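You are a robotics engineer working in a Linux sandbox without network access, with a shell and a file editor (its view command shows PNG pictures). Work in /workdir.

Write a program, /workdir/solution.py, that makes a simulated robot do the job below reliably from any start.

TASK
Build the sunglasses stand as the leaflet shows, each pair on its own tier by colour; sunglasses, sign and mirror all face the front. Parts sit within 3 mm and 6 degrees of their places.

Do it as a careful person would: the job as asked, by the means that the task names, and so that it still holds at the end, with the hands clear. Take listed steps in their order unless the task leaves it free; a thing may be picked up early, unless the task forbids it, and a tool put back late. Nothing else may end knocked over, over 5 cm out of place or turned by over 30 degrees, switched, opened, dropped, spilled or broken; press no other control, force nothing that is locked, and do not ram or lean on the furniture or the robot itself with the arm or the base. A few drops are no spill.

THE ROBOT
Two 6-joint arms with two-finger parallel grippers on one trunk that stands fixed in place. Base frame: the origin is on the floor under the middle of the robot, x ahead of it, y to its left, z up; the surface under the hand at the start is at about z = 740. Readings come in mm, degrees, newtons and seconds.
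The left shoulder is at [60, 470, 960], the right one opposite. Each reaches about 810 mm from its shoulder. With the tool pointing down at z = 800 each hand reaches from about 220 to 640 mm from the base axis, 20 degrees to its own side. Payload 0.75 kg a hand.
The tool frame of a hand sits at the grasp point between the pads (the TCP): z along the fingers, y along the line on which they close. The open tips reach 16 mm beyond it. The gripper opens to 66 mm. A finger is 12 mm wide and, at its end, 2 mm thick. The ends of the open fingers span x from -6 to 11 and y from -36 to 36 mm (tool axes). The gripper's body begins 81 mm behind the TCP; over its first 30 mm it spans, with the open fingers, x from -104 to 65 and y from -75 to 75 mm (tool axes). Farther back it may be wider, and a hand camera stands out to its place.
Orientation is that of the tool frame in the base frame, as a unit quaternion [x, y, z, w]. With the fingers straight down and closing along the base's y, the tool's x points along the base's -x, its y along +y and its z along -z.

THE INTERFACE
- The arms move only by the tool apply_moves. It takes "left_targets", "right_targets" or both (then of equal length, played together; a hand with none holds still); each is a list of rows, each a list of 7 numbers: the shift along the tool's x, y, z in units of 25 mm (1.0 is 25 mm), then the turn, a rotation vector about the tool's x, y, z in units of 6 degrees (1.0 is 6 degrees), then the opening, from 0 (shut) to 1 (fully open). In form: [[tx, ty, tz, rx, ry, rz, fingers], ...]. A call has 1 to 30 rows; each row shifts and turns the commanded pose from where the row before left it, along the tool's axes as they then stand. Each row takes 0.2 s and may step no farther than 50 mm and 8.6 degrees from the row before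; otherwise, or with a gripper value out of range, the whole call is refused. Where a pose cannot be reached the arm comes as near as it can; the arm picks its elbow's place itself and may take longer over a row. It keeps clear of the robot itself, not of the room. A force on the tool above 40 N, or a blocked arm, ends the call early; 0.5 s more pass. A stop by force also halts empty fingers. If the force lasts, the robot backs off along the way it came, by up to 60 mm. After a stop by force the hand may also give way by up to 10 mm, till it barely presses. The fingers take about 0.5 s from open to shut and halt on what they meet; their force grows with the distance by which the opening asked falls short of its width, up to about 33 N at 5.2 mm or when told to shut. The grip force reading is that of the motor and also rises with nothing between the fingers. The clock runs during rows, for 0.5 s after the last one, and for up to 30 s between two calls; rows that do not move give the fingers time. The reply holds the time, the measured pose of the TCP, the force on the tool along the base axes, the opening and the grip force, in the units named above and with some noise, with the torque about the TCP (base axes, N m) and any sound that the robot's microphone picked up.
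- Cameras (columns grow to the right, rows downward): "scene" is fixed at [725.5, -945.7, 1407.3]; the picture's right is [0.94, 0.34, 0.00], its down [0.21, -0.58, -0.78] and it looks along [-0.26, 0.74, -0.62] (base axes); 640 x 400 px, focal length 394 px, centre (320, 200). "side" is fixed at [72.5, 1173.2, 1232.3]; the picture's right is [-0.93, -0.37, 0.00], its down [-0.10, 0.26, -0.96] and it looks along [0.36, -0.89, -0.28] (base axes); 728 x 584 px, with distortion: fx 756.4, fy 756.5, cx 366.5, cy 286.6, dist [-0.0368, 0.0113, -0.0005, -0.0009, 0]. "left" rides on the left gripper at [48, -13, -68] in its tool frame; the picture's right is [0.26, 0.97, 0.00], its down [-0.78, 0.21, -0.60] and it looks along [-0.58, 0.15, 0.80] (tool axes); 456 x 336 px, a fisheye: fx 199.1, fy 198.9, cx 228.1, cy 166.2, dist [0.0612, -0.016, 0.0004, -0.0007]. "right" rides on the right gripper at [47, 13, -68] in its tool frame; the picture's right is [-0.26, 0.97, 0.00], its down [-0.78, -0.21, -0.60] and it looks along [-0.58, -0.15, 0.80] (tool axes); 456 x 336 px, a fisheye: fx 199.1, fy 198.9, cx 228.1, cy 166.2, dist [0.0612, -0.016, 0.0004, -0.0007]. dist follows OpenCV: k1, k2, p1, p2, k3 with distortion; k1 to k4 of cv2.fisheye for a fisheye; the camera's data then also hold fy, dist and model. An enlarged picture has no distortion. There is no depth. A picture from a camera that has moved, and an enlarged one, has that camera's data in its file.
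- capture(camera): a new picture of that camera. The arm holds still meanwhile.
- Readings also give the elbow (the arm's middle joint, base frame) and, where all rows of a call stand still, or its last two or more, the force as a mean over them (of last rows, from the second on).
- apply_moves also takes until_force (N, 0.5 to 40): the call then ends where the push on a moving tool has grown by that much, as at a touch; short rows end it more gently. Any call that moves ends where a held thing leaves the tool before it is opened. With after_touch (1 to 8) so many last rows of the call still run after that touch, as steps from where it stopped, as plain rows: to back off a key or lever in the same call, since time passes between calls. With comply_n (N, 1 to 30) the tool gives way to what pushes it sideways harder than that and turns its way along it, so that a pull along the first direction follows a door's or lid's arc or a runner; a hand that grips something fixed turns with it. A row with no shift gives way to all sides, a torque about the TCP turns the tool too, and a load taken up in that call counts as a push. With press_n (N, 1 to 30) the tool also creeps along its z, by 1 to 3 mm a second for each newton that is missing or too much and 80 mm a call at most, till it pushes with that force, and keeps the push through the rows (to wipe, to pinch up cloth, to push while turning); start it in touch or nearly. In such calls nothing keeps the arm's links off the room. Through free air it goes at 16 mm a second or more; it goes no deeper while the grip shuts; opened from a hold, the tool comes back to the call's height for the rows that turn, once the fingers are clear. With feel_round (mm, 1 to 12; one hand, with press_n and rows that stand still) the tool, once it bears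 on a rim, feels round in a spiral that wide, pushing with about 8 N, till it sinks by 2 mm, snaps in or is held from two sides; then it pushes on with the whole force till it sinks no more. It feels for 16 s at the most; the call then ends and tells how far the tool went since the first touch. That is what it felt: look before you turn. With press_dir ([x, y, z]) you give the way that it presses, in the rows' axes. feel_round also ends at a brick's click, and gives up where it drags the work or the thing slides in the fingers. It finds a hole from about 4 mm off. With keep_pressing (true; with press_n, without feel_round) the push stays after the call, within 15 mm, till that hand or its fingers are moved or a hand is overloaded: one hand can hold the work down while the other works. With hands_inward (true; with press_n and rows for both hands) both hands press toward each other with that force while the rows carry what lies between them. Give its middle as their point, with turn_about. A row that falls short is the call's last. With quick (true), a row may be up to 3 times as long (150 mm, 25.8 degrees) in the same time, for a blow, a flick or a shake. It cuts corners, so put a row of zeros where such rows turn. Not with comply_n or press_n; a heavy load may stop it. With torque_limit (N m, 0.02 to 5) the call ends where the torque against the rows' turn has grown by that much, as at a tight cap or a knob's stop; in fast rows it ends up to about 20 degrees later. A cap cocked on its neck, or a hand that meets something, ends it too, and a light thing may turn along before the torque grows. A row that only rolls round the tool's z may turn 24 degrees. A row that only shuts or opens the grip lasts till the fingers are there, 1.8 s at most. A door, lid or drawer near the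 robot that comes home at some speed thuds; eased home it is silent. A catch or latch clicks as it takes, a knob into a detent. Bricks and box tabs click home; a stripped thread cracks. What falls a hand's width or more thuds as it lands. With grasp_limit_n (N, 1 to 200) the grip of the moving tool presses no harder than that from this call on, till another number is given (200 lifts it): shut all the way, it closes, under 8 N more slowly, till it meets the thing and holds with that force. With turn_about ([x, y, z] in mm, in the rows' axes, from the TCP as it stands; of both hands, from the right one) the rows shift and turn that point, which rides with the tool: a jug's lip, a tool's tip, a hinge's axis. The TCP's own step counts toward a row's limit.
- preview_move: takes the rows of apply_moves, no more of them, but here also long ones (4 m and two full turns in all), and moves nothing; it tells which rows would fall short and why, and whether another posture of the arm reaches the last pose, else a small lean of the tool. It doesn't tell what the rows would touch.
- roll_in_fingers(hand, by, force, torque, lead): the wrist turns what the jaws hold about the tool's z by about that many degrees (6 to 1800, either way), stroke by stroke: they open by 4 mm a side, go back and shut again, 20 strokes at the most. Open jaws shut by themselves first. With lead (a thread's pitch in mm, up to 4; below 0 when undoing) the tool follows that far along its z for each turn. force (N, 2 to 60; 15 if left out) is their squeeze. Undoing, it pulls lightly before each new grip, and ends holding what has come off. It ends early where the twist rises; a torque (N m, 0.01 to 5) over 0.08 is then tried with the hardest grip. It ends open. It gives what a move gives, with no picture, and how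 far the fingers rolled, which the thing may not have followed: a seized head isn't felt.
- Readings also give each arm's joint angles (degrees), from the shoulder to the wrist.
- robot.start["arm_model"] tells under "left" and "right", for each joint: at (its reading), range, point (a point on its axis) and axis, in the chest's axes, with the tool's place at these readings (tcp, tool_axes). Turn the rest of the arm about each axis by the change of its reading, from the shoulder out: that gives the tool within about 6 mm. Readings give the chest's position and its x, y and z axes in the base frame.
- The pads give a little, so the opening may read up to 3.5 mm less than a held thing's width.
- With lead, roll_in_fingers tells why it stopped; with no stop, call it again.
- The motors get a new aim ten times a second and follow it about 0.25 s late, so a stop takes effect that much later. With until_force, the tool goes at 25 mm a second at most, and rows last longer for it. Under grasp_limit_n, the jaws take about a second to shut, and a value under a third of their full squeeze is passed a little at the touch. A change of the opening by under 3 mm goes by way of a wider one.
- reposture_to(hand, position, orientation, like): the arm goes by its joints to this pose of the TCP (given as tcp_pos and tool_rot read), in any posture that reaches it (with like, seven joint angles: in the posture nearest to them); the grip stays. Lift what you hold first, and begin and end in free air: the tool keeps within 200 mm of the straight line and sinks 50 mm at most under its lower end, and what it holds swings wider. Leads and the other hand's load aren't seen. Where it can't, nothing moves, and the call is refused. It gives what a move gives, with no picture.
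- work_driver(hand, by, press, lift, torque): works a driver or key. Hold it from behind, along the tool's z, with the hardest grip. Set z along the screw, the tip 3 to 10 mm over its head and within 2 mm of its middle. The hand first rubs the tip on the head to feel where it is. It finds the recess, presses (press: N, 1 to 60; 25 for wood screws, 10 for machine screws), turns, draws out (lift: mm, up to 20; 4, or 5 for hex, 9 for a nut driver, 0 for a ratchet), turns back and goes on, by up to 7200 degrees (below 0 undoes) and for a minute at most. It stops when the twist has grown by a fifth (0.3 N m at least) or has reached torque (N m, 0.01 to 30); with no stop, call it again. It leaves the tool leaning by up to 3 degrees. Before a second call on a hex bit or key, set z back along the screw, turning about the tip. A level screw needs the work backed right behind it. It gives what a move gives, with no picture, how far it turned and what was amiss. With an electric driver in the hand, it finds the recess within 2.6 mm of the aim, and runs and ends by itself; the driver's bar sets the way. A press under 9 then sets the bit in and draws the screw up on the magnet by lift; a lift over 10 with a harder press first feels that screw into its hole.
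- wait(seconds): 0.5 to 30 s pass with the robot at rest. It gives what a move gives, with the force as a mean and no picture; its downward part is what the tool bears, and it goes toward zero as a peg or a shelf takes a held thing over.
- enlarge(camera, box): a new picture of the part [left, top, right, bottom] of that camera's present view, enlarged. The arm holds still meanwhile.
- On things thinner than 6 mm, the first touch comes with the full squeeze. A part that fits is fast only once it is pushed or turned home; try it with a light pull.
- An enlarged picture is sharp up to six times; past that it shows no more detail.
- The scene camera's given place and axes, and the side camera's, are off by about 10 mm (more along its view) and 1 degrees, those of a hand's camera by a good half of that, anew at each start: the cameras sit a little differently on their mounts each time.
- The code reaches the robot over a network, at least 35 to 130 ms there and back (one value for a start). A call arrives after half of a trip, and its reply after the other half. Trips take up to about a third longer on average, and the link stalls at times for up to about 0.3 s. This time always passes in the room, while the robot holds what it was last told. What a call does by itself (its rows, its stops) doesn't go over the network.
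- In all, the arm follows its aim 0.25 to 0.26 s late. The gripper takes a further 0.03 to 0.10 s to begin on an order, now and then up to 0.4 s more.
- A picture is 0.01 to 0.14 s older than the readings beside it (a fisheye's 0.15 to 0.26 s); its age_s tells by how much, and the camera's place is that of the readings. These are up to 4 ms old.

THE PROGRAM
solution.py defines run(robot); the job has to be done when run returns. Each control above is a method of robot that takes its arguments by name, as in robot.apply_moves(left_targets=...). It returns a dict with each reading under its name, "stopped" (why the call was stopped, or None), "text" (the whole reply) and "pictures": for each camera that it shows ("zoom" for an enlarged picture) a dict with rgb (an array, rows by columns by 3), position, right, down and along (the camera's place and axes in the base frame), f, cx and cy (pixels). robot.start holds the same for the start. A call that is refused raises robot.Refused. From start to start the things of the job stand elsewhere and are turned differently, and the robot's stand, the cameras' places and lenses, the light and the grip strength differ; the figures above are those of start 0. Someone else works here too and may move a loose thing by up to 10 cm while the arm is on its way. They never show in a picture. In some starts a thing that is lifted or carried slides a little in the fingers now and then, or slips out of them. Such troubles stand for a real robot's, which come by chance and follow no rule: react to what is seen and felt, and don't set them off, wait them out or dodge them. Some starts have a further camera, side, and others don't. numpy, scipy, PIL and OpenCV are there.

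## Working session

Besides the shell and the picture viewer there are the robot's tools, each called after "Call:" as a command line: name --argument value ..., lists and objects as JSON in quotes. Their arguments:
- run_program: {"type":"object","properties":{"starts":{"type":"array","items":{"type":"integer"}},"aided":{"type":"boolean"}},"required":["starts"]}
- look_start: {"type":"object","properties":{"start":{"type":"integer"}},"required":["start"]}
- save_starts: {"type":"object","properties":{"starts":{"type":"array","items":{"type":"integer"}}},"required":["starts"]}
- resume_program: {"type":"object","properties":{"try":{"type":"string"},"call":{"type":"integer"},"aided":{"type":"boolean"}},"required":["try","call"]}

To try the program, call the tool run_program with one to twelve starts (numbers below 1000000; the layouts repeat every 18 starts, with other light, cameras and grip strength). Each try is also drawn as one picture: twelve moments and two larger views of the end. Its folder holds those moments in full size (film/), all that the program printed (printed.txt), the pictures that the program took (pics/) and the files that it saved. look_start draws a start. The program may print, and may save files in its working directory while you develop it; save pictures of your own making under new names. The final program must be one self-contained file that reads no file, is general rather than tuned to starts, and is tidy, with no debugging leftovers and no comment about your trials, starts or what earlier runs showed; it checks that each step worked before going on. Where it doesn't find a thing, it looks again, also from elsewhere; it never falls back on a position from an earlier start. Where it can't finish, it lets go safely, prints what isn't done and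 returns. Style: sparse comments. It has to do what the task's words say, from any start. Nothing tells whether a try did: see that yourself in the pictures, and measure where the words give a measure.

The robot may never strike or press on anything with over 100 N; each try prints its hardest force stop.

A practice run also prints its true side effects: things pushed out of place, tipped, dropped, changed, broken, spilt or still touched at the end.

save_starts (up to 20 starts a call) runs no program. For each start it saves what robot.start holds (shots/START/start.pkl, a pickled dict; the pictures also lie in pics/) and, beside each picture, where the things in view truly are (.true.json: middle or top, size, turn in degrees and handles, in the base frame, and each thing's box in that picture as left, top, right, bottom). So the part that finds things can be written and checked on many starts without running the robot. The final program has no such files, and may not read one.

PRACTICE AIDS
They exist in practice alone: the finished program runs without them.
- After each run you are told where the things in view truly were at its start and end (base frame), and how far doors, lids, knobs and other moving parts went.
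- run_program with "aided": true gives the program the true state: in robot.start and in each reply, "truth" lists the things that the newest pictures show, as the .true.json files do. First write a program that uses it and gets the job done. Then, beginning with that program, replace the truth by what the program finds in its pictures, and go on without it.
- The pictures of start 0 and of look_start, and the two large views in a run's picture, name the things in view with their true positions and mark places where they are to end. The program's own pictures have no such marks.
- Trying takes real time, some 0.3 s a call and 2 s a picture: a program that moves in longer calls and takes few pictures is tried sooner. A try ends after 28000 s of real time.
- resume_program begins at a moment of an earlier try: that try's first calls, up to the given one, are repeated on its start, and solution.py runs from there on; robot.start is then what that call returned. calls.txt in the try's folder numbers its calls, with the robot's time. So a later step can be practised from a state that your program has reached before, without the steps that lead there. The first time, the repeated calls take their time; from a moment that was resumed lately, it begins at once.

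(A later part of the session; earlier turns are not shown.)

```bash
cd /workdir/src; cat f_world.py g_plan.py
```

```text
from c_parts import *  #D
from e_arm import *  #D

# ---------------------------------------------------------------- what is known of the arms and the parts

CALIBRATION_DOUBT = np.r_[[2.5, 2, 2, 3, 2, 3], [0, 0.15, 0.3, 0.5, 0.8, 0], [3, 3, 3, 0.3, 0.3, 0.3], LOCAL_DOUBT,
                          [4, 4, 9, 0.6, 0.6, 0.6]]
MODEL_DOUBT = np.array([0.15, 0.15, 0.2, 0.2, 0.2, 0.15])


def on_table(shift, turn):
    return np.array([shift, shift, 0.2, 0.1, 0.1, turn])


class Part:
    """A thing and its pose: in the base frame, or in the tool's frame while a hand holds it."""

    def __init__(self, kind, shape, T, span):
        self.kind, self.shape, self.T, self.span = kind, shape, T, span
        self.hand, self.built, self.score = None, False, 0.0
        self.parent = self.place = None

    def where(self):
        return self.hand.tool() @ self.T if self.hand else self.T


class World:
    """One Kalman filter over both arms' calibration and the poses of all parts."""

    def __init__(self, arms):
        self.arms, self.parts, self.cov = arms, [], np.zeros((0, 0))
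        for arm in arms:
            arm.span, arm.seen_from = self.extend(CALIBRATION), arm.q
            self.cov[arm.span, arm.span] = np.diag(CALIBRATION_DOUBT ** 2)

    def extend(self, n):
        self.cov = np.pad(self.cov, (0, n))
        return slice(len(self.cov) - n, len(self.cov))

    def add(self, kind, T, doubt):
        part = Part(kind, SHAPES[kind], T, self.extend(6))
        self.parts.append(part)
        self.put(part, T, doubt)
        return part

    def put(self, part, T, doubt, hand=None, link=None):
        """Sets a part's pose anew; link tells how it moves with the filter's other numbers."""
        part.T, part.hand = T, hand
        link = np.zeros((6, len(self.cov))) if link is None else link
        shared = link @ self.cov
        own = shared @ link.T
        self.cov[part.span], self.cov[:, part.span] = shared, shared.T
        self.cov[part.span, part.span] = own
        self.blur([part], doubt)

    def tie(self, part, parent, T, doubt):
        """Sets a part at the pose T in another's frame."""
        link = np.zeros((6, len(self.cov)))
        link[:, parent.span] = adjoint(inv(T))
        self.put(part, parent.T @ T, doubt, None, link)

    def blur(self, parts, doubt):
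        """Adds a shared doubt, given along the axes of the base or, for a held part, at the fingertips."""
        frame, root = pose(PINCH if parts[0].hand else parts[0].T[:3, 3]), np.zeros((len(self.cov), 6))
        for part in parts:
            root[part.span] = adjoint(inv(part.T) @ frame) * doubt
        self.cov += root @ root.T

    def age(self, arm, kept=1.0):
        """The part of an arm's error that the calibration lacks changes as the arm moves or bears a load."""
        way = norm((arm.q - arm.seen_from) * [1, 1, 1, 0.7, 0.7, 0.4])
        kept *= np.exp(-(way / 50) ** 2 - way / 400 - 0.001)
        rows = np.arange(arm.span.start, arm.span.stop)
        local = rows[LOCAL]
        self.cov[local] *= kept
        self.cov[:, local] *= kept
        self.cov[local, local] += (1 - kept ** 2) * LOCAL_DOUBT ** 2
        self.cov[rows, rows] += (1 - kept ** 2) * (0.01 * CALIBRATION_DOUBT) ** 2
        arm.cal[LOCAL] *= kept
        arm.seen_from = arm.q

    def predict(self, arm, part):
        """A part's pose in an arm's camera, and how that depends on the filter's numbers."""
        link = np.zeros((6, len(self.cov)))
        if part.span:
            link[:, part.span] = np.eye(6)
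        if part.hand is arm:
            T = inv(arm.eye()) @ part.T
            link[:, arm.span][:, MOUNT] = -adjoint(inv(T))
        else:
            T = inv(arm.camera()) @ part.T
            link[:, arm.span] = -adjoint(inv(part.T)) @ arm.sensitivity()
        return T, link

    def absorb(self, arm, part, fit):
        total = np.zeros(len(self.cov))
        for _ in range(2):
            T, link = self.predict(arm, part)
            sight = unit(inv(T)[:3, 3] - part.shape.centre)
            floor = np.diag(MODEL_DOUBT ** 2)
            floor[:3, :3] += np.outer(sight, sight) * (0.003 * norm(T[:3, 3])) ** 2
            floor *= max(1, fit.strain / 2.5) ** 4
            shared = self.cov @ link.T
            gain = shared @ np.linalg.inv(np.eye(6) + fit.info @ (link @ shared + floor))
            step = gain @ (fit.info @ (twist(inv(T) @ fit.T) + link @ total) + fit.pull) - total
            total += step
            for other in self.arms:
                other.cal += step[other.span]
            for other in self.parts:
                other.T = other.T @ nudge(step[other.span])
        self.cov -= gain @ fit.info @ shared.T
        self.cov = (self.cov + self.cov.T) / 2
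        part.score = fit.score

    def screens(self, arm, part):
        """The solids that may hide a part from an arm's camera, in that camera's frame."""
        view = inv(arm.camera())
        solids = [moved(fingers(other.width, -38 if other is arm else -60).screen, view @ other.tool()) for other in self.arms]
        target = app(view @ part.where(), part.shape.centre)
        for other in self.parts:
            T = view @ other.where()
            centre = app(T, other.shape.centre)
            along = np.clip(centre @ target / (target @ target), 0, 1)
            if other is not part and norm(centre - along * target) < other.shape.radius + along * part.shape.radius:
                solids.append(moved(other.shape.screen, T))
        return np.concatenate(solids)

    def fit(self, arm, pic, part, extra=0.0):
        T, link = self.predict(arm, part)
        cov = 2 * link @ self.cov @ link.T + np.diag((2 * MODEL_DOUBT) ** 2) + extra
        return Fit(pic, part.shape, T, cov, self.screens(arm, part))

    def locate_camera(self, arm, pic):
        """Finds how the camera sits on the hand, from a picture of the fingers."""
        tips = Part("fingers", fingers(arm.width), np.eye(4), None)
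        tips.hand = arm
        T, link = self.predict(arm, tips)
        fit = Fit(pic, tips.shape, T, link @ self.cov @ link.T + np.diag(MODEL_DOUBT ** 2), tips.shape.core[:0])
        if fit.score > 0.25:
            self.absorb(arm, tips, fit)
        return fit

    def silhouettes(self, arm, pic, parts):
        mask, view = np.zeros(pic.rgb.shape[:2], np.uint8), inv(arm.camera())
        hulls = [app(inv(arm.eye()), points) for points in np.split(fingers(arm.width, -45).edges[:, :3], 2)]
        for part in parts:
            hulls += list(app(view @ part.where(), part.shape.corners).reshape(-1, 8, 3))
        for points in hulls:
            if points[:, 2].min() > 1:
                cv2.fillConvexPoly(mask, cv2.convexHull(pic.project(points).clip(-9000, 9000).astype(np.int32)), 1)
        return cv2.dilate(mask, np.ones((5, 5), np.uint8)) > 0

    def proposals(self, arm, pic, shape, rest, known, allowed):
        """Poses on the table at which the shape's spots fall on unexplained patches of their own tint."""
        spots = shape.spots[shape.spots[:, 3:6] @ rest[2, :3] > -0.9]
        spots = spots[RNG.permutation(len(spots))[:90]]
        points, normals, tints = app(rest, spots[:, :3]), spots[:, 3:6] @ rest[:3, :3].T, spots[:, 6].astype(int)
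        key, camera = tints.min(), arm.camera()
        masks = {t: cv2.morphologyEx(np.uint8(pic.tints[t] > 0.5), cv2.MORPH_OPEN, np.ones((2, 2))) for t in set(tints)}
        pixels = np.argwhere(masks[key] & ~known)[:, ::-1]
        if len(pixels) < 60:
            return []
        costs = np.full((ANY + 1, *(pic.size[::-1] + 2)), 0.45, np.float32)
        for tint, mask in masks.items():
            gap = cv2.distanceTransform(1 - mask, cv2.DIST_L2, 3) * (camera[2, 3] - TABLE) / pic.f[0]
            costs[tint, 1:-1, 1:-1] = np.where(known, 0.45, np.minimum(gap / 4, 1))

        def cost(cloud):
            T = inv(camera) @ pose(np.c_[cloud[:, :2], np.full(len(cloud), TABLE)], spin(2, cloud[:, 2]))
            uv = np.clip(np.rint(pic.project(app(T, points))) + 1, 0, pic.size + 1).astype(int)
            facing = (unit(inv(T)[:, None, :3, 3] - points) * normals).sum(2) > 0.1
            weight = np.where(facing, 1, 0.3 if shape.plain else 0.01)
            return (weight * costs[tints, uv[..., 1], uv[..., 0]]).sum(1) / weight.sum(1)

        yaw, anchor = RNG.uniform(0, 360, 2000), RNG.choice(points[tints == key], 2000)
        rays = pic.rays(RNG.choice(pixels, 2000)) @ camera[:3, :3].T
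        hits = camera[:3, 3] + rays * (TABLE + anchor[:, 2:] - camera[2, 3]) / np.minimum(rays[:, 2:], -0.05)
        cloud = np.c_[(hits - (spin(2, yaw) @ anchor[..., None])[..., 0])[:, :2], yaw]
        for keep, jitter in ((24, 8), (18, 5), (12, 3), (8, 1.5), (6, 0)):
            cloud = cloud[allowed(cloud[:, :2])]
            if not len(cloud):
                return []
            value, leaders = cost(cloud), []
            while len(leaders) < keep and value.min() < (0.7 if jitter else 0.3):
                leaders.append(cloud[value.argmin()])
                offset = cloud - leaders[-1]
                turn = (offset[:, 2] + shape.period / 2) % shape.period - shape.period / 2
                value[(norm(offset[:, :2], axis=1) < 0.25 * shape.radius) & (abs(turn) < 25)] = 1
            cloud = np.repeat(np.reshape(leaders, (-1, 3)), 40 if jitter else 1, 0)
            spread = jitter * np.r_[[max(1, shape.radius / 90)] * 2, 1] * (np.arange(len(cloud)) % 40 > 0)[:, None]
            cloud = cloud + spread * RNG.normal(size=cloud.shape)
        return [flat(x, y, TABLE, yaw) @ rest for x, y, yaw in cloud]

    def guess(self, arm, pic, kind, T):
        """Fits a shape near a pose that was proposed from this same picture."""
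        part = Part(kind, SHAPES[kind], T, None)
        seen, link = self.predict(arm, part)
        root = adjoint(inv(T) @ pose(T[:3, 3])) * on_table(60, 30)
        sight, up = unit(inv(seen)[:3, 3] - part.shape.centre), T[2, :3]
        info = np.linalg.inv(2 * link @ self.cov @ link.T + root @ root.T + np.diag(MODEL_DOUBT ** 2))
        across = (np.eye(3) - np.outer(sight, sight)) @ adjoint(pose(-part.shape.centre))[:3]
        info += across.T @ across / (2.5 + (part.shape.radius / 70) ** 2) ** 2
        info[3:, 3:] += np.outer(up, up) / 5 ** 2
        return Fit(pic, part.shape, seen, np.linalg.inv(info), self.screens(arm, part))

    def search(self, arm, pic, wanted, allowed):
        """Adds the parts that this picture shows, of the wanted (kind, resting pose) pairs."""
        known, found = self.silhouettes(arm, pic, self.parts), []
        fits = [(self.guess(arm, pic, kind, T), kind, rest) for kind, rest in wanted
                for T in self.proposals(arm, pic, SHAPES[kind], rest, known, allowed)]
        self.tried = [(f, k, arm.camera() @ f.T) for f, k, _ in fits if f.n]  #D
        for fit, kind, rest in sorted(fits, key=lambda f: -(f[0].score + f[0].weakest / 2) * f[0].fill):
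            if fit.score < 0.44 or fit.weakest < 0.3 or fit.fill < 0.5 or fit.n < 40 or not self.missing(kind):
                continue
            if kind in SLOTS and fit.facing < 0.15:
                continue
            uv = pic.project(app(fit.T, SHAPES[kind].spots[:, :3]))
            shows = pic.inside(uv, 0)
            if shows.mean() < 0.75 or known[tuple(uv[shows].astype(int).T[::-1])].mean() > 0.45:
                continue
            level = arm.camera() @ fit.T @ inv(rest)
            doubt = on_table(60, 30) + (kind == "leaflet") * np.array([0, 0, 4, 1.5, 1.5, 0])
            part = self.add(kind, flat(*level[:2, 3], TABLE, heading(level[:3, 0])) @ rest, doubt)
            self.absorb(arm, part, fit)
            found.append(part)
            known = self.silhouettes(arm, pic, self.parts)
        return found

    def missing(self, kind):
        return COUNT[kind] - sum(part.kind == kind for part in self.parts)
from f_world import *  #D

# ---------------------------------------------------------------- room to move

FINGER = np.array([[x, y, z, r] for z, y, r, xs in (
    (14.5, 1.2, 1.5, (0, 3.3, 6.7)), (9, 2.9, 2.8, (-1.5, 3, 7.5)), (1, 4.9, 4, (-3, 2.5, 7.5)),
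    (-10, 7.8, 6, (-5.5, 1.5, 8)), (-24, 11, 9.5, (-8, 8)), (-42, 13, 13, (-11, 10)), (-62, 13, 15, (-13, 12)))
    for x in xs])
BODY = np.array([[x, y, -98, 18] for x in (-14, 14) for y in (-60, -30, 0, 30, 60)] + [
    [-80, -16, -130, 30], [-80, 16, -130, 30], [-48, 0, -135, 22], [38, 0, -100, 12], [0, 0, -140, 35], [0, 0, -190, 40]])
ROOM = np.array([[0, 0, 500, 120, 600, 500], [0, 0, 455, 165, 520, 455], [0, 0, TABLE - 500, 2000, 2000, 500]])


def spheres(opening, arm=None, load=None):
    """The hand, and the corners and edges of what it carries, as spheres in the tool's frame."""
    finger = FINGER + [0, opening / 2, 0, 0]
    balls = [finger, finger * [1, -1, 1, 1], BODY, [[*app(arm.mount, [0, 0, -9]), 17] if arm else [53, 0, -75, 22]]]
    if load:
        shape, T = load
        points = np.r_[shape.corners[:24], shape.edges[::max(1, len(shape.edges) // 70), :3]]
        balls.append(np.c_[app(T, points), np.zeros(len(points))])
    return np.vstack(balls)


def limb(arm, q, balls):
    """The hand's spheres and the forearm's in the base frame, for each posture: middles and radii."""
    _, places, _ = arm.chain(q + arm.error(q))
    forearm = np.linspace(places[..., 3, :], places[..., 2, :], 5, axis=-2)
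    return np.concatenate([app(arm.tool(q), balls[:, :3]), forearm], -2), np.r_[balls[:, 3], [38] * 5]


class Obstacles:
    def __init__(self, things, balls=(np.zeros((0, 3)), []), room=ROOM):
        """From (shape, pose) pairs and spheres."""
        self.frames = inv(np.concatenate([pose(balls[0]), *(T @ shape.frames for shape, T in things), pose(room[:, :3])]))
        self.halves = np.concatenate([0 * balls[0], *(shape.halves for shape, T in things), room[:, 3:]])
        self.radii = np.pad(balls[1], (0, len(self.halves) - len(balls[1])))

    def distance(self, points, radii=0.0, table=True):
        """The least gap to any box, for each row of points."""
        middle = points.reshape(-1, 3).mean(0)
        reach = norm(points - middle, axis=-1).max() + np.max(radii) + 50 + self.radii
        near = norm(np.maximum(abs(app(self.frames, middle[None])[:, 0]) - self.halves, 0), axis=1) < reach
        near[-1] &= table
        gap, flat_points = np.full(points.size // 3, 100.0), points.reshape(-1, 3).T.astype(np.float32)
        for rows in np.array_split(np.flatnonzero(near), 1 + near.sum() * len(gap) // 300000):
            frames = self.frames[rows].astype(np.float32)
            out = abs(frames[:, :3, :3] @ flat_points + frames[:, :3, 3:]) - self.halves[rows, :, None].astype(np.float32)
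            gaps = np.sqrt((np.maximum(out, 0) ** 2).sum(1)) + np.minimum(out.max(1), 0) - self.radii[rows, None]
            gap = np.minimum(gap, gaps.min(0, initial=100))
        return np.minimum((gap.reshape(points.shape[:-1]) - radii).min(-1), 50.0)

    def clearance(self, arm, q, balls, table=True):
        """The gap between the obstacles and the hand or forearm, for each posture."""
        return self.distance(*limb(arm, q, balls), table)


def reachable(arm, T):
    """The postures for these tool poses, and how much ease each has left (below 0: out of reach)."""
    q = arm.joints(T)
    apart = norm(T[..., :2, 3] - arm.shoulder[:2], axis=-1)
    return q, np.minimum(arm.ease(q), (apart - 190) / 3)


def route(arm, goal, obstacles, balls):
    """Joint waypoints to the goal that keep well clear of things, lifting or drawing back the hand as needed."""
    nodes = [arm.q, goal]
    for T in arm.tool(np.array(nodes)):
        inward = unit((arm.shoulder - T[:3, 3]) * [1, 1, 0])
        shifts = [up * Z + back * inward for up, back in ((45, 0), (110, 0), (100, 60), (190, 110), (20, 130))]
        q, ease = reachable(arm, pose(shifts) @ T)
        nodes += list(q[ease > -4])
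    nodes += [arm.home, np.r_[goal[0], arm.home[1:]], np.r_[arm.q[0], arm.home[1:]]]
    known = {}

    def length(i, j):
        return norm((nodes[i] - nodes[j]) * [1, 1, 1, 0.5, 0.5, 0.25]) + 6

    def risk(i, j):
        if (i, j) not in known:
            q = np.linspace(nodes[i], nodes[j], 3 + int(length(i, j) / 2.2))
            gap, tips = obstacles.clearance(arm, q, balls), arm.fk(q)[:, :3, 3]
            needed = np.minimum(22, np.min([g - 1 + 0.2 * norm(tips - p, axis=1) for g, p in ends], axis=0))
            known[i, j] = 12 * np.maximum(needed - gap, 0).max() + 1000 * (gap < np.minimum(needed - 2, 3)).any()
        return known[i, j]

    ends = list(zip(obstacles.clearance(arm, np.array(nodes[:2]), balls), arm.fk(np.array(nodes[:2]))[:, :3, 3]))
    paths = [(0, *via, 1) for n in range(3) for via in itertools.permutations(range(2, len(nodes)), n)]
    best, chosen = 1000, None
    for cost, path in sorted((sum(length(*leg) for leg in itertools.pairwise(path)), path) for path in paths):
        for leg in itertools.pairwise(path):
            cost += risk(*leg) if cost < best else 0
        if cost < best:
            best, chosen = cost, path
    return chosen and [nodes[i] for i in chosen[1:]]


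def pointing(yaw, tilt):
    """The tool's axes when it points down, leaning by tilt towards the heading yaw, with the camera trailing."""
    return spin(2, yaw) @ spin(1, -tilt) @ np.diag([-1.0, 1, -1])


def viewpoints(arm, target, distance, obstacles, balls, slope=0):
    """Postures from which the camera sees the target past the fingers, the steepest and easiest first."""
    turn, tilt, scale = lattice((0, -25, 25, -50, 50), (-10, 5, 20, 35, 50, 65), (1, 0.85, 1.2)).T
    R = pointing(heading(target - arm.shoulder) + turn, tilt)
    sight = unit([-0.24, 0.1 * arm.side, 1])
    T = pose(target - (R @ (arm.mount[:3, 3] + np.outer(distance * scale, sight))[..., None])[..., 0], R)
    q, ease = reachable(arm, T)
    cost = abs(tilt + 14 - slope) + 0.3 * abs(turn) + 100 * abs(scale - 1) + 3 * np.maximum(8 - ease, 0)
    for i in np.argsort(cost):
        if ease[i] > 0 and obstacles.clearance(arm, q[i:i + 1], balls)[0] > 25:
            yield cost[i], q[i]


# ---------------------------------------------------------------- grips

ROUGH = 30


def pair(x, y, z, axis, width, cost=ROUGH):
    return [((x, y, z), axis, width, cost), ((-x, -y, z), axis, width, cost)]


def bar_pinches(high, end):
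    return [((0, 0, high), Y, 24, 0), *pair(30, 0, high, Y, 24), *pair(end, 0, high, Y, 24, ROUGH + 10)]


def glasses_pinches(half):
    return [((0, 0, half + 8), Y, 6, 0), *pair(64, 0, half + 4, Y, 6),
            *(((x, y, half + 11), X, 3.2, ROUGH) for x in (-69.5, 69.5) for y in (30, 70))]


PINCHES = {  # where the pads meet the part, the axis along which they close, the width there, and a cost
    "plinth": [((0, 8, 30), X, 24, 0), ((0, 20, 50), X, 12, 25), ((0, 26, 62), Y, 22, 29)],
    "beam": [((0, 0, 7.5), X, 28, 0), ((0, 0, 19.5), Y, 48, 20), *pair(0, 42, 6.5, X, 28),
             *pair(8, 42, 6, Z, 12), *pair(-8, 42, 6, Z, 12), ((0, 0, 14), X, 28, ROUGH)],
    "temple bar": [*bar_pinches(7.5, 62), *pair(30, 0, 5, Z, 10), *pair(0, 7, 5, Z, 10)],
    "grooved bar": [*bar_pinches(9, 50), *pair(30, 8, 7.5, Z, 15), *pair(-30, 8, 7.5, Z, 15), *pair(0, 8, 7.5, Z, 15)],
    "post": [((0, 0, 40), X, 24, 0), ((0, 0, 40), Y, 48, 6), ((0, 0, 74), X, 12, 20), ((0, 0, 74), Y, 22, 20),
             ((0, 0, 15), X, 24, ROUGH), ((0, 0, 15), Y, 48, ROUGH)],
    "cap": [((0, 0, 40), Y, 37.7, 0), ((0, 0, 40), X, 51.7, 8), ((0, 0, 22), Y, 37.7, ROUGH), ((0, 0, 22), X, 51.7, ROUGH),
            *pair(10, 0, 26.7, Z, 53.5), *pair(0, 5, 26.7, Z, 53.5)],
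    "sign": [((0, 0, 19), Y, 5, 0), *pair(31, 0, 17, Y, 5), ((0, 0, -2), Y, 5, ROUGH),
             *pair(26, 2.5, 9, Z, 38), *pair(-26, 2.5, 9, Z, 38)],
    "mirror": [((0, 0, 50), Y, 6.2, 0), *pair(36, 0, 46, Y, 6.2), *pair(38, 0, 22, Y, 6.2),
               *pair(0, 2.5, -6, X, 36), *pair(28, 2.5, 31, Z, 62), *pair(-28, 2.5, 31, Z, 62)],
    "yellow sunglasses": glasses_pinches(21.5), "teal sunglasses": glasses_pinches(21), "pink sunglasses": glasses_pinches(23)}


class Grips:
    """All the ways to hold one kind of part: tool poses in its frame, leaning about the line between the pads.
    A bar far out may be met askew: the shutting fingers then turn it."""

    def __init__(self, kind):
        rows = []
        for (point, axis, width, cost), side, tilt in itertools.product(PINCHES[kind], (1, -1), range(-180, 180, 9)):
            down = Y if axis is Z else -Z
            grip = pose(point, np.c_[np.cross(side * axis, down), side * axis, down] @ spin(1, tilt)) @ pose(-PINCH)
            for skew in (0, -20, 20, -35, 35, -44, 44) if "bar" in kind and axis is Y and 26 < abs(tilt) < 55 else (0,):
                rows.append((about(point, skew) @ grip, grip, width, min(width + 14 + 0.75 * abs(skew), OPEN), skew,
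                             cost + 1.5 * abs(skew)))
        columns = [np.array(column) for column in zip(*rows)]
        poses, openings = columns[0], columns[3]
        own, hands = Obstacles([(SHAPES[kind], np.eye(4))], room=ROOM[:0]), np.array([spheres(o) for o in openings])
        free = own.distance(app(poses @ pose(np.outer([0, -15, -35], Z))[:, None], hands[..., :3]), hands[..., 3]).min(0) > 1
        self.poses, self.squared, self.widths, self.openings, self.skews, self.costs = (c[free] for c in columns)
        self.firm = (self.costs < ROUGH) & (self.skews == 0)
        lowest = (app(self.squared, hands[free, :, :3])[..., 2] - hands[free, :, 3]).min(1)
        self.upright = (self.squared[:, 2, 2] < -0.55) & (lowest > 0.5) & (kind not in SLOTS)
        points, bodies = (app(self.poses, p[None]) for p in (PINCH, -120 * Z))
        crossed = abs(self.poses[:, :3, 1] @ self.poses[:, :3, 1].T) < 0.5
        self.shareable = (crossed | (norm(points - points[:, 0], axis=2) > 20)) & (norm(bodies - bodies[:, 0], axis=2) > 195)


def access(arm, T, openings, obstacles, rise, margin=0):
    """What it costs the open hand to go to each of these poses from above (infinite where it cannot)."""
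    cost, rows = np.full(len(T), np.inf), np.flatnonzero((T[:, 2, 2] < 0.2) & (abs(T[:, 2, 1]) < 0.5))
    q, ease = reachable(arm, raised(T[rows], np.array([0, 0.25, 0.6, 1])[:, None] * rise))
    ease, tilt = ease.min(0), np.degrees(np.arctan2(T[rows, 2, 0], -T[rows, 2, 2]))
    usable = (ease > margin) & (abs(q[0] - q[-1]).max(1) < 50)
    for opening in set(openings[rows[usable]]):
        some, balls = usable & (openings[rows] == opening), spheres(opening, arm)
        height = (app(T[rows[some]], balls[:, :3])[..., 2] - balls[:, 3] * np.where(balls[:, 3] > 5, 1.25, 1)).min(1)
        some[some] = height > TABLE + 0.5 + margin / 2
        if some.any():
            gap = obstacles.clearance(arm, q[:, some], balls, False).min(0)
            cost[rows[some]] = np.where(gap > 2 + margin / 2, 2.5 * np.maximum(12 - gap, 0), np.inf)
    cost[rows] += 1.5 * np.maximum(12 - ease, 0) + 0.12 * abs(tilt) + 0.1 * abs(tilt - 20)
    return cost
```

```bash
cd /workdir/src; cat h_cell.py i_hands.py
```

```text
from g_plan import *  #D
import dbg  #D

# ---------------------------------------------------------------- looking and moving

class Cell(World):
    """The two arms at the table: they look, find things and move without touching them."""

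    def __init__(self, robot):
        super().__init__([Arm(robot, "right"), Arm(robot, "left")])
        self.lost = []
        for arm in self.arms:
            arm.home = arm.ik(pose((310, arm.side * 540, 1040), pointing(arm.side * 15, 0)))

    def obstacles(self, *but, more=(), **others):
        things = [(part.shape, part.T) for part in self.parts if not part.hand and part not in but]
        return Obstacles(things + [*more], **others)

    def hand(self, arm):
        return spheres(max(arm.opening, arm.width), arm, arm.held and (arm.held.shape, arm.held.T))

    def other(self, arm):
        return self.arms[arm is self.arms[0]]

    def travel(self, arm, goal, alone=True):
        """Takes an arm to a posture by a free way; unless both are to work together, the other makes room."""
        other = self.other(arm)
        if alone and abs(other.q - other.home).max() > 5:
            self.travel(other, other.home, False)
        if arm.adrift:
            arm.anchor()
        path = route(arm, goal, self.obstacles(balls=limb(other, other.q, self.hand(other))), self.hand(arm))
        if not path:
            raise Trouble("no free way for the %s arm" % arm.name)
        if arm.move(path):
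            raise Trouble("the %s arm was stopped on its way" % arm.name)

    def reach(self, arm, T, pace=0.5, push=None):
        """Moves the tool to the pose T in a straight line."""
        here = arm.tool()
        way = twist(inv(here) @ T)
        n = 1 + int(max(norm(way[:3]) / 12, norm(way[3:]) / 4))
        q, ease = reachable(arm, np.array([here @ nudge(way * (i + 1) / n) for i in range(n)]))
        if ease.min() < -9:
            raise Trouble("out of the %s arm's reach" % arm.name)
        if arm.move(q, pace, push):
            raise Trouble("the %s arm was stopped" % arm.name)

    def look(self, arm, points, *first):
        """Takes a picture of these points and refines the poses of the known parts in it; tells which fitted."""
        pic = arm.zoom(points)
        self.age(arm)
        middle, fits, absent = np.mean(points, 0), {}, []
        nearest = sorted(self.parts, key=lambda p: norm(app(p.where(), p.shape.centre) - middle))
        for part in [*first, *(p for p in nearest if p not in first and p.hand in (None, arm))]:
            cam = app(self.predict(arm, part)[0], part.shape.edges[::9, :3])
            if len(fits) < 7 and (pic.inside(pic.project(cam)) & (cam[:, 2] > 15)).mean() > 0.25 * (part not in first):
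                fits[part] = fit = self.track(arm, pic, part)
                plain = fit.expected > 0.5 and np.median(cam[:, 2]) < 430 and part.kind not in ("holder", "leaflet")
                if plain and not (fit.good or part.built or part.hand) and fit.score < 0.3 and fit.fill < 0.75:
                    absent.append(part)
        dbg.looked(self, arm, pic, fits)  #D
        for part in absent:
            self.forget(part)
        if any(self.missing(kind) for kind in SHAPES):
            self.discover(arm, pic)
        return [part for part, fit in fits.items() if fit.good]

    def track(self, arm, pic, part):
        """Fits a part where it should be; failing that, a loose or held part is sought a little farther off."""
        fit = self.fit(arm, pic, part)
        if not fit.good and not part.built and (fit.expected > 0.4 or part.hand):
            before = self.cov.copy()
            self.blur([part], np.array([6, 1, 6, 4, 12, 3]) if part.hand else on_table(9, 7))
            wider = self.fit(arm, pic, part)
            if wider.good and wider.score > 0.42:
                fit = wider
                dbg.log("  wider", part.kind)  #D
            else:
                self.cov = before
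        if fit.good:
            self.absorb(arm, part, fit)
        if part.kind in SLOTS and fit.score > 0.45 and fit.facing < -0.3 and not (part.hand or part.built):
            dbg.log("  flip", part.kind)  #D
            self.tie(part, part, HALF_TURN, on_table(0.5, 0.5))
        return fit

    def forget(self, part):
        dbg.log("  forget", part.kind, part.where()[:3, 3])  #D
        self.lost.append(part.where()[:3, 3])
        self.parts.remove(part)

    def view(self, target, distance, slope=0, skip=0):
        """Takes the better placed arm to where it sees the target; tells which, or None."""
        obstacles = self.obstacles()
        options = [(cost + 15 * (arm.side * target[1] < 0), i, q) for i, arm in enumerate(self.arms) for cost, q in
                   itertools.islice(viewpoints(arm, target, distance, obstacles, self.hand(arm), slope), skip, skip + 1)]
        if not options:
            return None
        _, i, q = min(options, key=lambda option: option[0])
        self.travel(self.arms[i], q)
        return self.arms[i]

    def scan(self, target, distance=330, slope=0, skip=0, span=0.58):
        arm = self.view(target, distance, slope, skip)
        if arm:
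            self.look(arm, target + span * distance * lattice((-1, 1), (-1, 1), (0,)) @ arm.camera()[:3, :3].T)

    def discover(self, arm, pic):
        wanted = [(kind, pose((0, 0, HOLDER_TOP * (kind in SLOTS)))) for kind in SHAPES
                  if self.missing(kind) and kind != "holder"]
        found = self.search(arm, pic, wanted, lambda xy: (abs(xy - [540, -60]) < [340, 720]).all(1))
        for part in [part for part in found if part.kind in SLOTS][:1]:
            self.place_holder(part)
        dbg.found(self, arm, pic, found)  #D

    def the(self, kind):
        return next((part for part in self.parts if part.kind == kind), None)

    def place_holder(self, part):
        """The holder stands under the sign or the mirror, with the other of the two in its second slot."""
        holder = self.the("holder") or self.add("holder", part.T, np.ones(6))
        self.tie(holder, part, inv(SLOTS[part.kind]), on_table(0.5, 0.5))
        for kind in SLOTS:
            other = self.the(kind) or self.add(kind, part.T, np.ones(6))
            if not (other is part or other.built or other.hand):
                self.tie(other, holder, SLOTS[kind], on_table(0.5, 0.5))

    def survey(self):
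        for arm in self.arms:
            for opening in (24, OPEN):
                arm.jaws(opening)
                self.locate_camera(arm, arm.enlarge([120, 60, 336, 276]))
        for x, y in [(360, 330), (380, 110), (560, 110), (560, 350)]:
            self.scan(np.array([x, y, TABLE + 15]))
        for y in (240, 450, 0, -250, -500):
            if self.missing("leaflet"):
                self.scan(np.array([740, y, TABLE + 130]), 500, 65, span=0.7)
        for x, y in [(560, -110), (360, -130), (350, -350), (370, -550), (530, -520), (520, -320), (690, -520),
                     (690, -310), (690, -110)]:
            self.scan(np.array([x, y, TABLE + 15]))
        self.find_missing()

    def find_missing(self):
        """Looks for what is missing, first near where it was lost, then all over and from other sides."""
        spots = lattice((330, 490, 650), range(450, -601, -175), (TABLE + 15,))
        for distance, slope, skip in ((330, 0, 0), (300, 30, 1), (420, 50, 2)):
            near = self.lost[-1] if self.lost else np.array([400, 500, 0])
            for spot in [near * [1, 1, 0] + spots[0] * Z, *sorted(spots, key=lambda spot: norm((spot - near)[:2]))]:
                if not any(self.missing(kind) for kind in SHAPES):
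                    return
                self.scan(spot, distance, slope, skip)
from h_cell import *  #D

# ---------------------------------------------------------------- picking and placing

GRIPS = {kind: Grips(kind) for kind in PINCHES}
HOVER = 55
IN_GRIP = np.array([0.7, 0.15, 0.7, 0.3, 1.5, 0.3])


def behind(T, distance):
    return T @ pose(np.multiply.outer(distance, -Z))


class Hands(Cell):
    """Picks parts up, slides them, sets them down and passes them from hand to hand."""

    def costs(self, kind, T, obstacles, rise=HOVER, only=True):
        """What each grip of each arm costs on a part that lies at T."""
        grips = GRIPS[kind]
        rows, costs = np.flatnonzero(only & (grips.costs >= 0)), np.full((2, len(grips.costs)), np.inf)
        costs[:, rows] = [access(arm, T @ grips.poses[rows], grips.openings[rows], obstacles, rise) for arm in self.arms]
        return costs + grips.costs

    def watch(self, arm, part, *others, around=None):
        points = app(part.where(), part.shape.corners)
        if around is not None:
            points = np.r_[points, app(around, lattice((-45, 45), (-45, 45), (-25, 10)))]
        return self.look(arm, points, part, *others)

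    def check_held(self, arm, *others, around=None):
        self.blur([arm.held], IN_GRIP)
        seen = self.watch(arm, arm.held, *others, around=around)
        if arm.held not in seen:
            raise Trouble("the %s does not show in the hand" % arm.held.kind)
        return seen

    def close_on(self, part, arm, g, skew=0):
        """Takes the open hand the last way to a grip and shuts it; a skewed hand turns the part square to the pads."""
        grips = GRIPS[part.kind]
        grip, width, opening = grips.squared[g], grips.widths[g], arm.opening
        point = app(grip, PINCH)
        for _ in range(4):
            self.reach(arm, part.T @ about(point, skew) @ grip, 0.3)
            miss = app(inv(part.T) @ arm.tool(), PINCH) - point
            dbg.log("  at grip", miss)  #D
            if norm(miss[:2]) < 2 and abs(miss[2]) < 1.2:
                break
        arm.jaws(0)
        dbg.log("  width", arm.width, width)  #D
        if not -4.5 < arm.width - width < 2 + 0.4 * abs(skew) or arm.width < 1:
            arm.jaws(opening)
            raise Trouble("the fingers missed the %s" % part.kind)
        shift = app(inv(arm.tool()) @ part.T, point) - PINCH
        left = np.sign(skew) * np.clip(3 * (arm.width - width + 0.8), 0, abs(skew))
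        doubt = np.array([2, 0.3, 2, 0.6, 2, 0.6]) + abs(skew) * np.array([0.05, 0.02, 0.03, 0.1, 0.05, 0.1])
        self.put(part, pose(shift * [1, 0, 1]) @ inv(about(point, left) @ grip), doubt, arm)
        arm.held, arm.grip, arm.wide = part, g, opening

    def grasp(self, part, arm, g, skew=0):
        """Takes the open hand down to a part by sight and grips it."""
        grips = GRIPS[part.kind]
        dbg.log("GRASP", part.kind, arm.name, g, part.T[:3, 3], "tilt", np.degrees(np.arcsin((part.T @ grips.poses[g])[2, 0])).round(), "skew", grips.skews[g], "at", app(grips.poses[g], PINCH))  #D
        grip, arm.opening = about(app(grips.poses[g], PINCH), skew) @ grips.poses[g], grips.openings[g] + 0.5 * abs(skew)
        self.travel(arm, arm.joints(raised(part.T @ grip, HOVER)))
        self.blur([part], on_table(1, 1))
        if part not in self.watch(arm, part):
            raise Trouble("the %s is not where it was" % part.kind)
        if np.isinf(access(arm, (part.T @ grip)[None], np.array([arm.opening]), self.obstacles(part), HOVER, -4)[0]):
            raise Trouble("the %s has moved" % part.kind)
        self.reach(arm, raised(part.T @ grip, 25))
        self.reach(arm, raised(part.T @ grip, 5 + 0.4 * abs(grips.skews[g])))
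        if part not in self.watch(arm, part):
            raise Trouble("the %s does not show between the fingers" % part.kind)
        self.close_on(part, arm, g, skew + grips.skews[g])

    def pick(self, part, arm, g):
        self.grasp(part, arm, g)
        self.reach(arm, raised(arm.tool(), HOVER - 10))
        self.check_held(arm)
        dbg.log("  held", twist(pose(-PINCH) @ part.T @ GRIPS[part.kind].squared[g] @ pose(PINCH)))  #D

    def carry(self, arm, goal, pace=0.2, push=None):
        """Takes the held part to a pose; tells by how much the readings miss it."""
        self.reach(arm, goal @ inv(arm.held.T), pace, push)
        miss = twist(inv(goal) @ arm.held.where())
        dbg.log("  carry", " " if push is None else "T", miss, arm.force)  #D
        return miss

    def release(self, arm):
        part, T = arm.held, arm.held.where()
        arm.jaws(arm.wide)
        arm.held = None
        self.put(part, T, np.array([2, 2, 2, 1, 1, 1.5]))
        return part

    def drag(self, part, arm, g, goal, skew=0):
        """Slides a part over the table in the grip, without lifting it."""
        self.grasp(part, arm, g, skew)
        lead = np.zeros(3)
        for _ in range(4):
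            self.carry(arm, pose(lead) @ goal, 0.15, 0)
            miss = (goal - part.where())[:3, 3] * [1, 1, 0]
            lead += 0.8 * miss
            if norm(miss) < 4 or norm(lead) > 40:
                break
        arm.relax()
        self.release(arm)
        self.put(part, flat(*part.T[:2, 3], TABLE + HOLDER_TOP * (part.kind in SLOTS), heading(part.T[:3, 0])),
                 on_table(4, 4))
        if part.kind in SLOTS:
            self.place_holder(part)
        self.reach(arm, raised(arm.tool(), HOVER))
        self.watch(arm, part)

    def set_down(self, arm, goal):
        self.travel(arm, arm.joints(raised(goal, 35) @ inv(arm.held.T)))
        self.check_held(arm)
        self.carry(arm, raised(goal, 7))
        self.carry(arm, raised(goal, -1), push=2)
        part = self.release(arm)
        self.put(part, flat(*part.T[:2, 3], TABLE, heading(part.T[:3, 0])), on_table(3, 2))
        self.reach(arm, raised(arm.tool(), HOVER))
        self.watch(arm, part)

    def meeting(self, giver, costs):
        """A pose in the air for the held part and a grip on it for the other hand, given what each grip costs."""
        part, taker, obstacles = giver.held, self.other(giver), self.obstacles()
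        grips, own = GRIPS[part.kind], spheres(giver.wide, giver)
        own = Obstacles([], (app(inv(part.T), own[:, :3]), own[:, 3]), ROOM[:0])
        hands = np.array([spheres(opening, taker) for opening in grips.openings])
        gaps = own.distance(app(behind(grips.poses, np.array([[0], [20], [45]])), hands[..., :3]), hands[..., 3]).min(0)
        costs = np.where((gaps > 7) & (grips.skews == 0), costs + 2 * np.maximum(25 - gaps, 0), np.inf)
        T = pose(RNG.uniform((300, -200, 850), (540, 200, 1150), (5000, 3)), Rotation.random(5000, RNG).as_matrix())

        def effort(arm, tools):
            q, ease = reachable(arm, behind(tools, np.array([[0], [45]])))
            ease = np.where(abs(q[0] - q[1]).max(1) < 30, ease.min(0), -1)
            return q, np.where(ease > 3, 1.5 * np.maximum(20 - ease, 0) + 15 * (1 + tools[:, 2, 2]), np.inf)

        q, cost = effort(giver, T @ inv(part.T))
        rows = np.flatnonzero(np.isfinite(cost))
        rows = rows[obstacles.clearance(giver, q[:, rows], self.hand(giver)).min(0) > 35]
        best = (np.inf,)
        for g in np.argsort(costs)[:60]:
            if costs[g] < best[0]:
                other_q, total = effort(taker, T[rows] @ grips.poses[g])
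                total += cost[rows] + costs[g]
                for i in np.argsort(total)[:6]:
                    arms = Obstacles([], limb(giver, q[0, rows[i]], spheres(giver.wide, giver)[-len(BODY):]))
                    if (total[i] < best[0] and obstacles.clearance(taker, other_q[:, i], hands[g]).min() > 35
                            and arms.clearance(taker, other_q[:, i], hands[g][-len(BODY):]).min() > 25):
                        best = total[i], q[0, rows[i]], g
        if np.isinf(best[0]):
            raise Trouble("no way to pass the %s to the other hand" % part.kind)
        dbg.log("PASS", part.kind, giver.name, round(best[0]), "gap", gaps[best[2]].round(), giver.tool(best[1])[:3, 3], "at", app(grips.poses[best[2]], PINCH))  #D
        return best[1:]

    def hand_over(self, giver, costs):
        part, taker = giver.held, self.other(giver)
        q, g = self.meeting(giver, costs)
        self.travel(giver, q)
        self.check_held(giver)
        hold, grip, taker.opening = part.T, GRIPS[part.kind].poses[g], GRIPS[part.kind].openings[g]
        self.put(part, part.where(), np.array([3, 3, 3, 1, 1, 1]))
        giver.held = None
        try:
            self.travel(taker, taker.joints(behind(part.T @ grip, 45)), False)
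            for distance in (22, 4):
                if part not in self.watch(taker, part):
                    raise Trouble("the %s does not show in the other hand" % part.kind)
                self.reach(taker, behind(part.T @ grip, distance), 0.3)
            self.close_on(part, taker, g)
        except Trouble:
            if part not in self.parts:
                self.parts.append(part)
            self.put(part, hold, IN_GRIP, giver)
            giver.held = part
            self.reach(taker, behind(taker.tool(), 25))
            raise
        giver.jaws(giver.wide)
        self.reach(giver, behind(giver.tool(), 45), 0.3)
        self.travel(giver, giver.home, False)
        self.check_held(taker)
```

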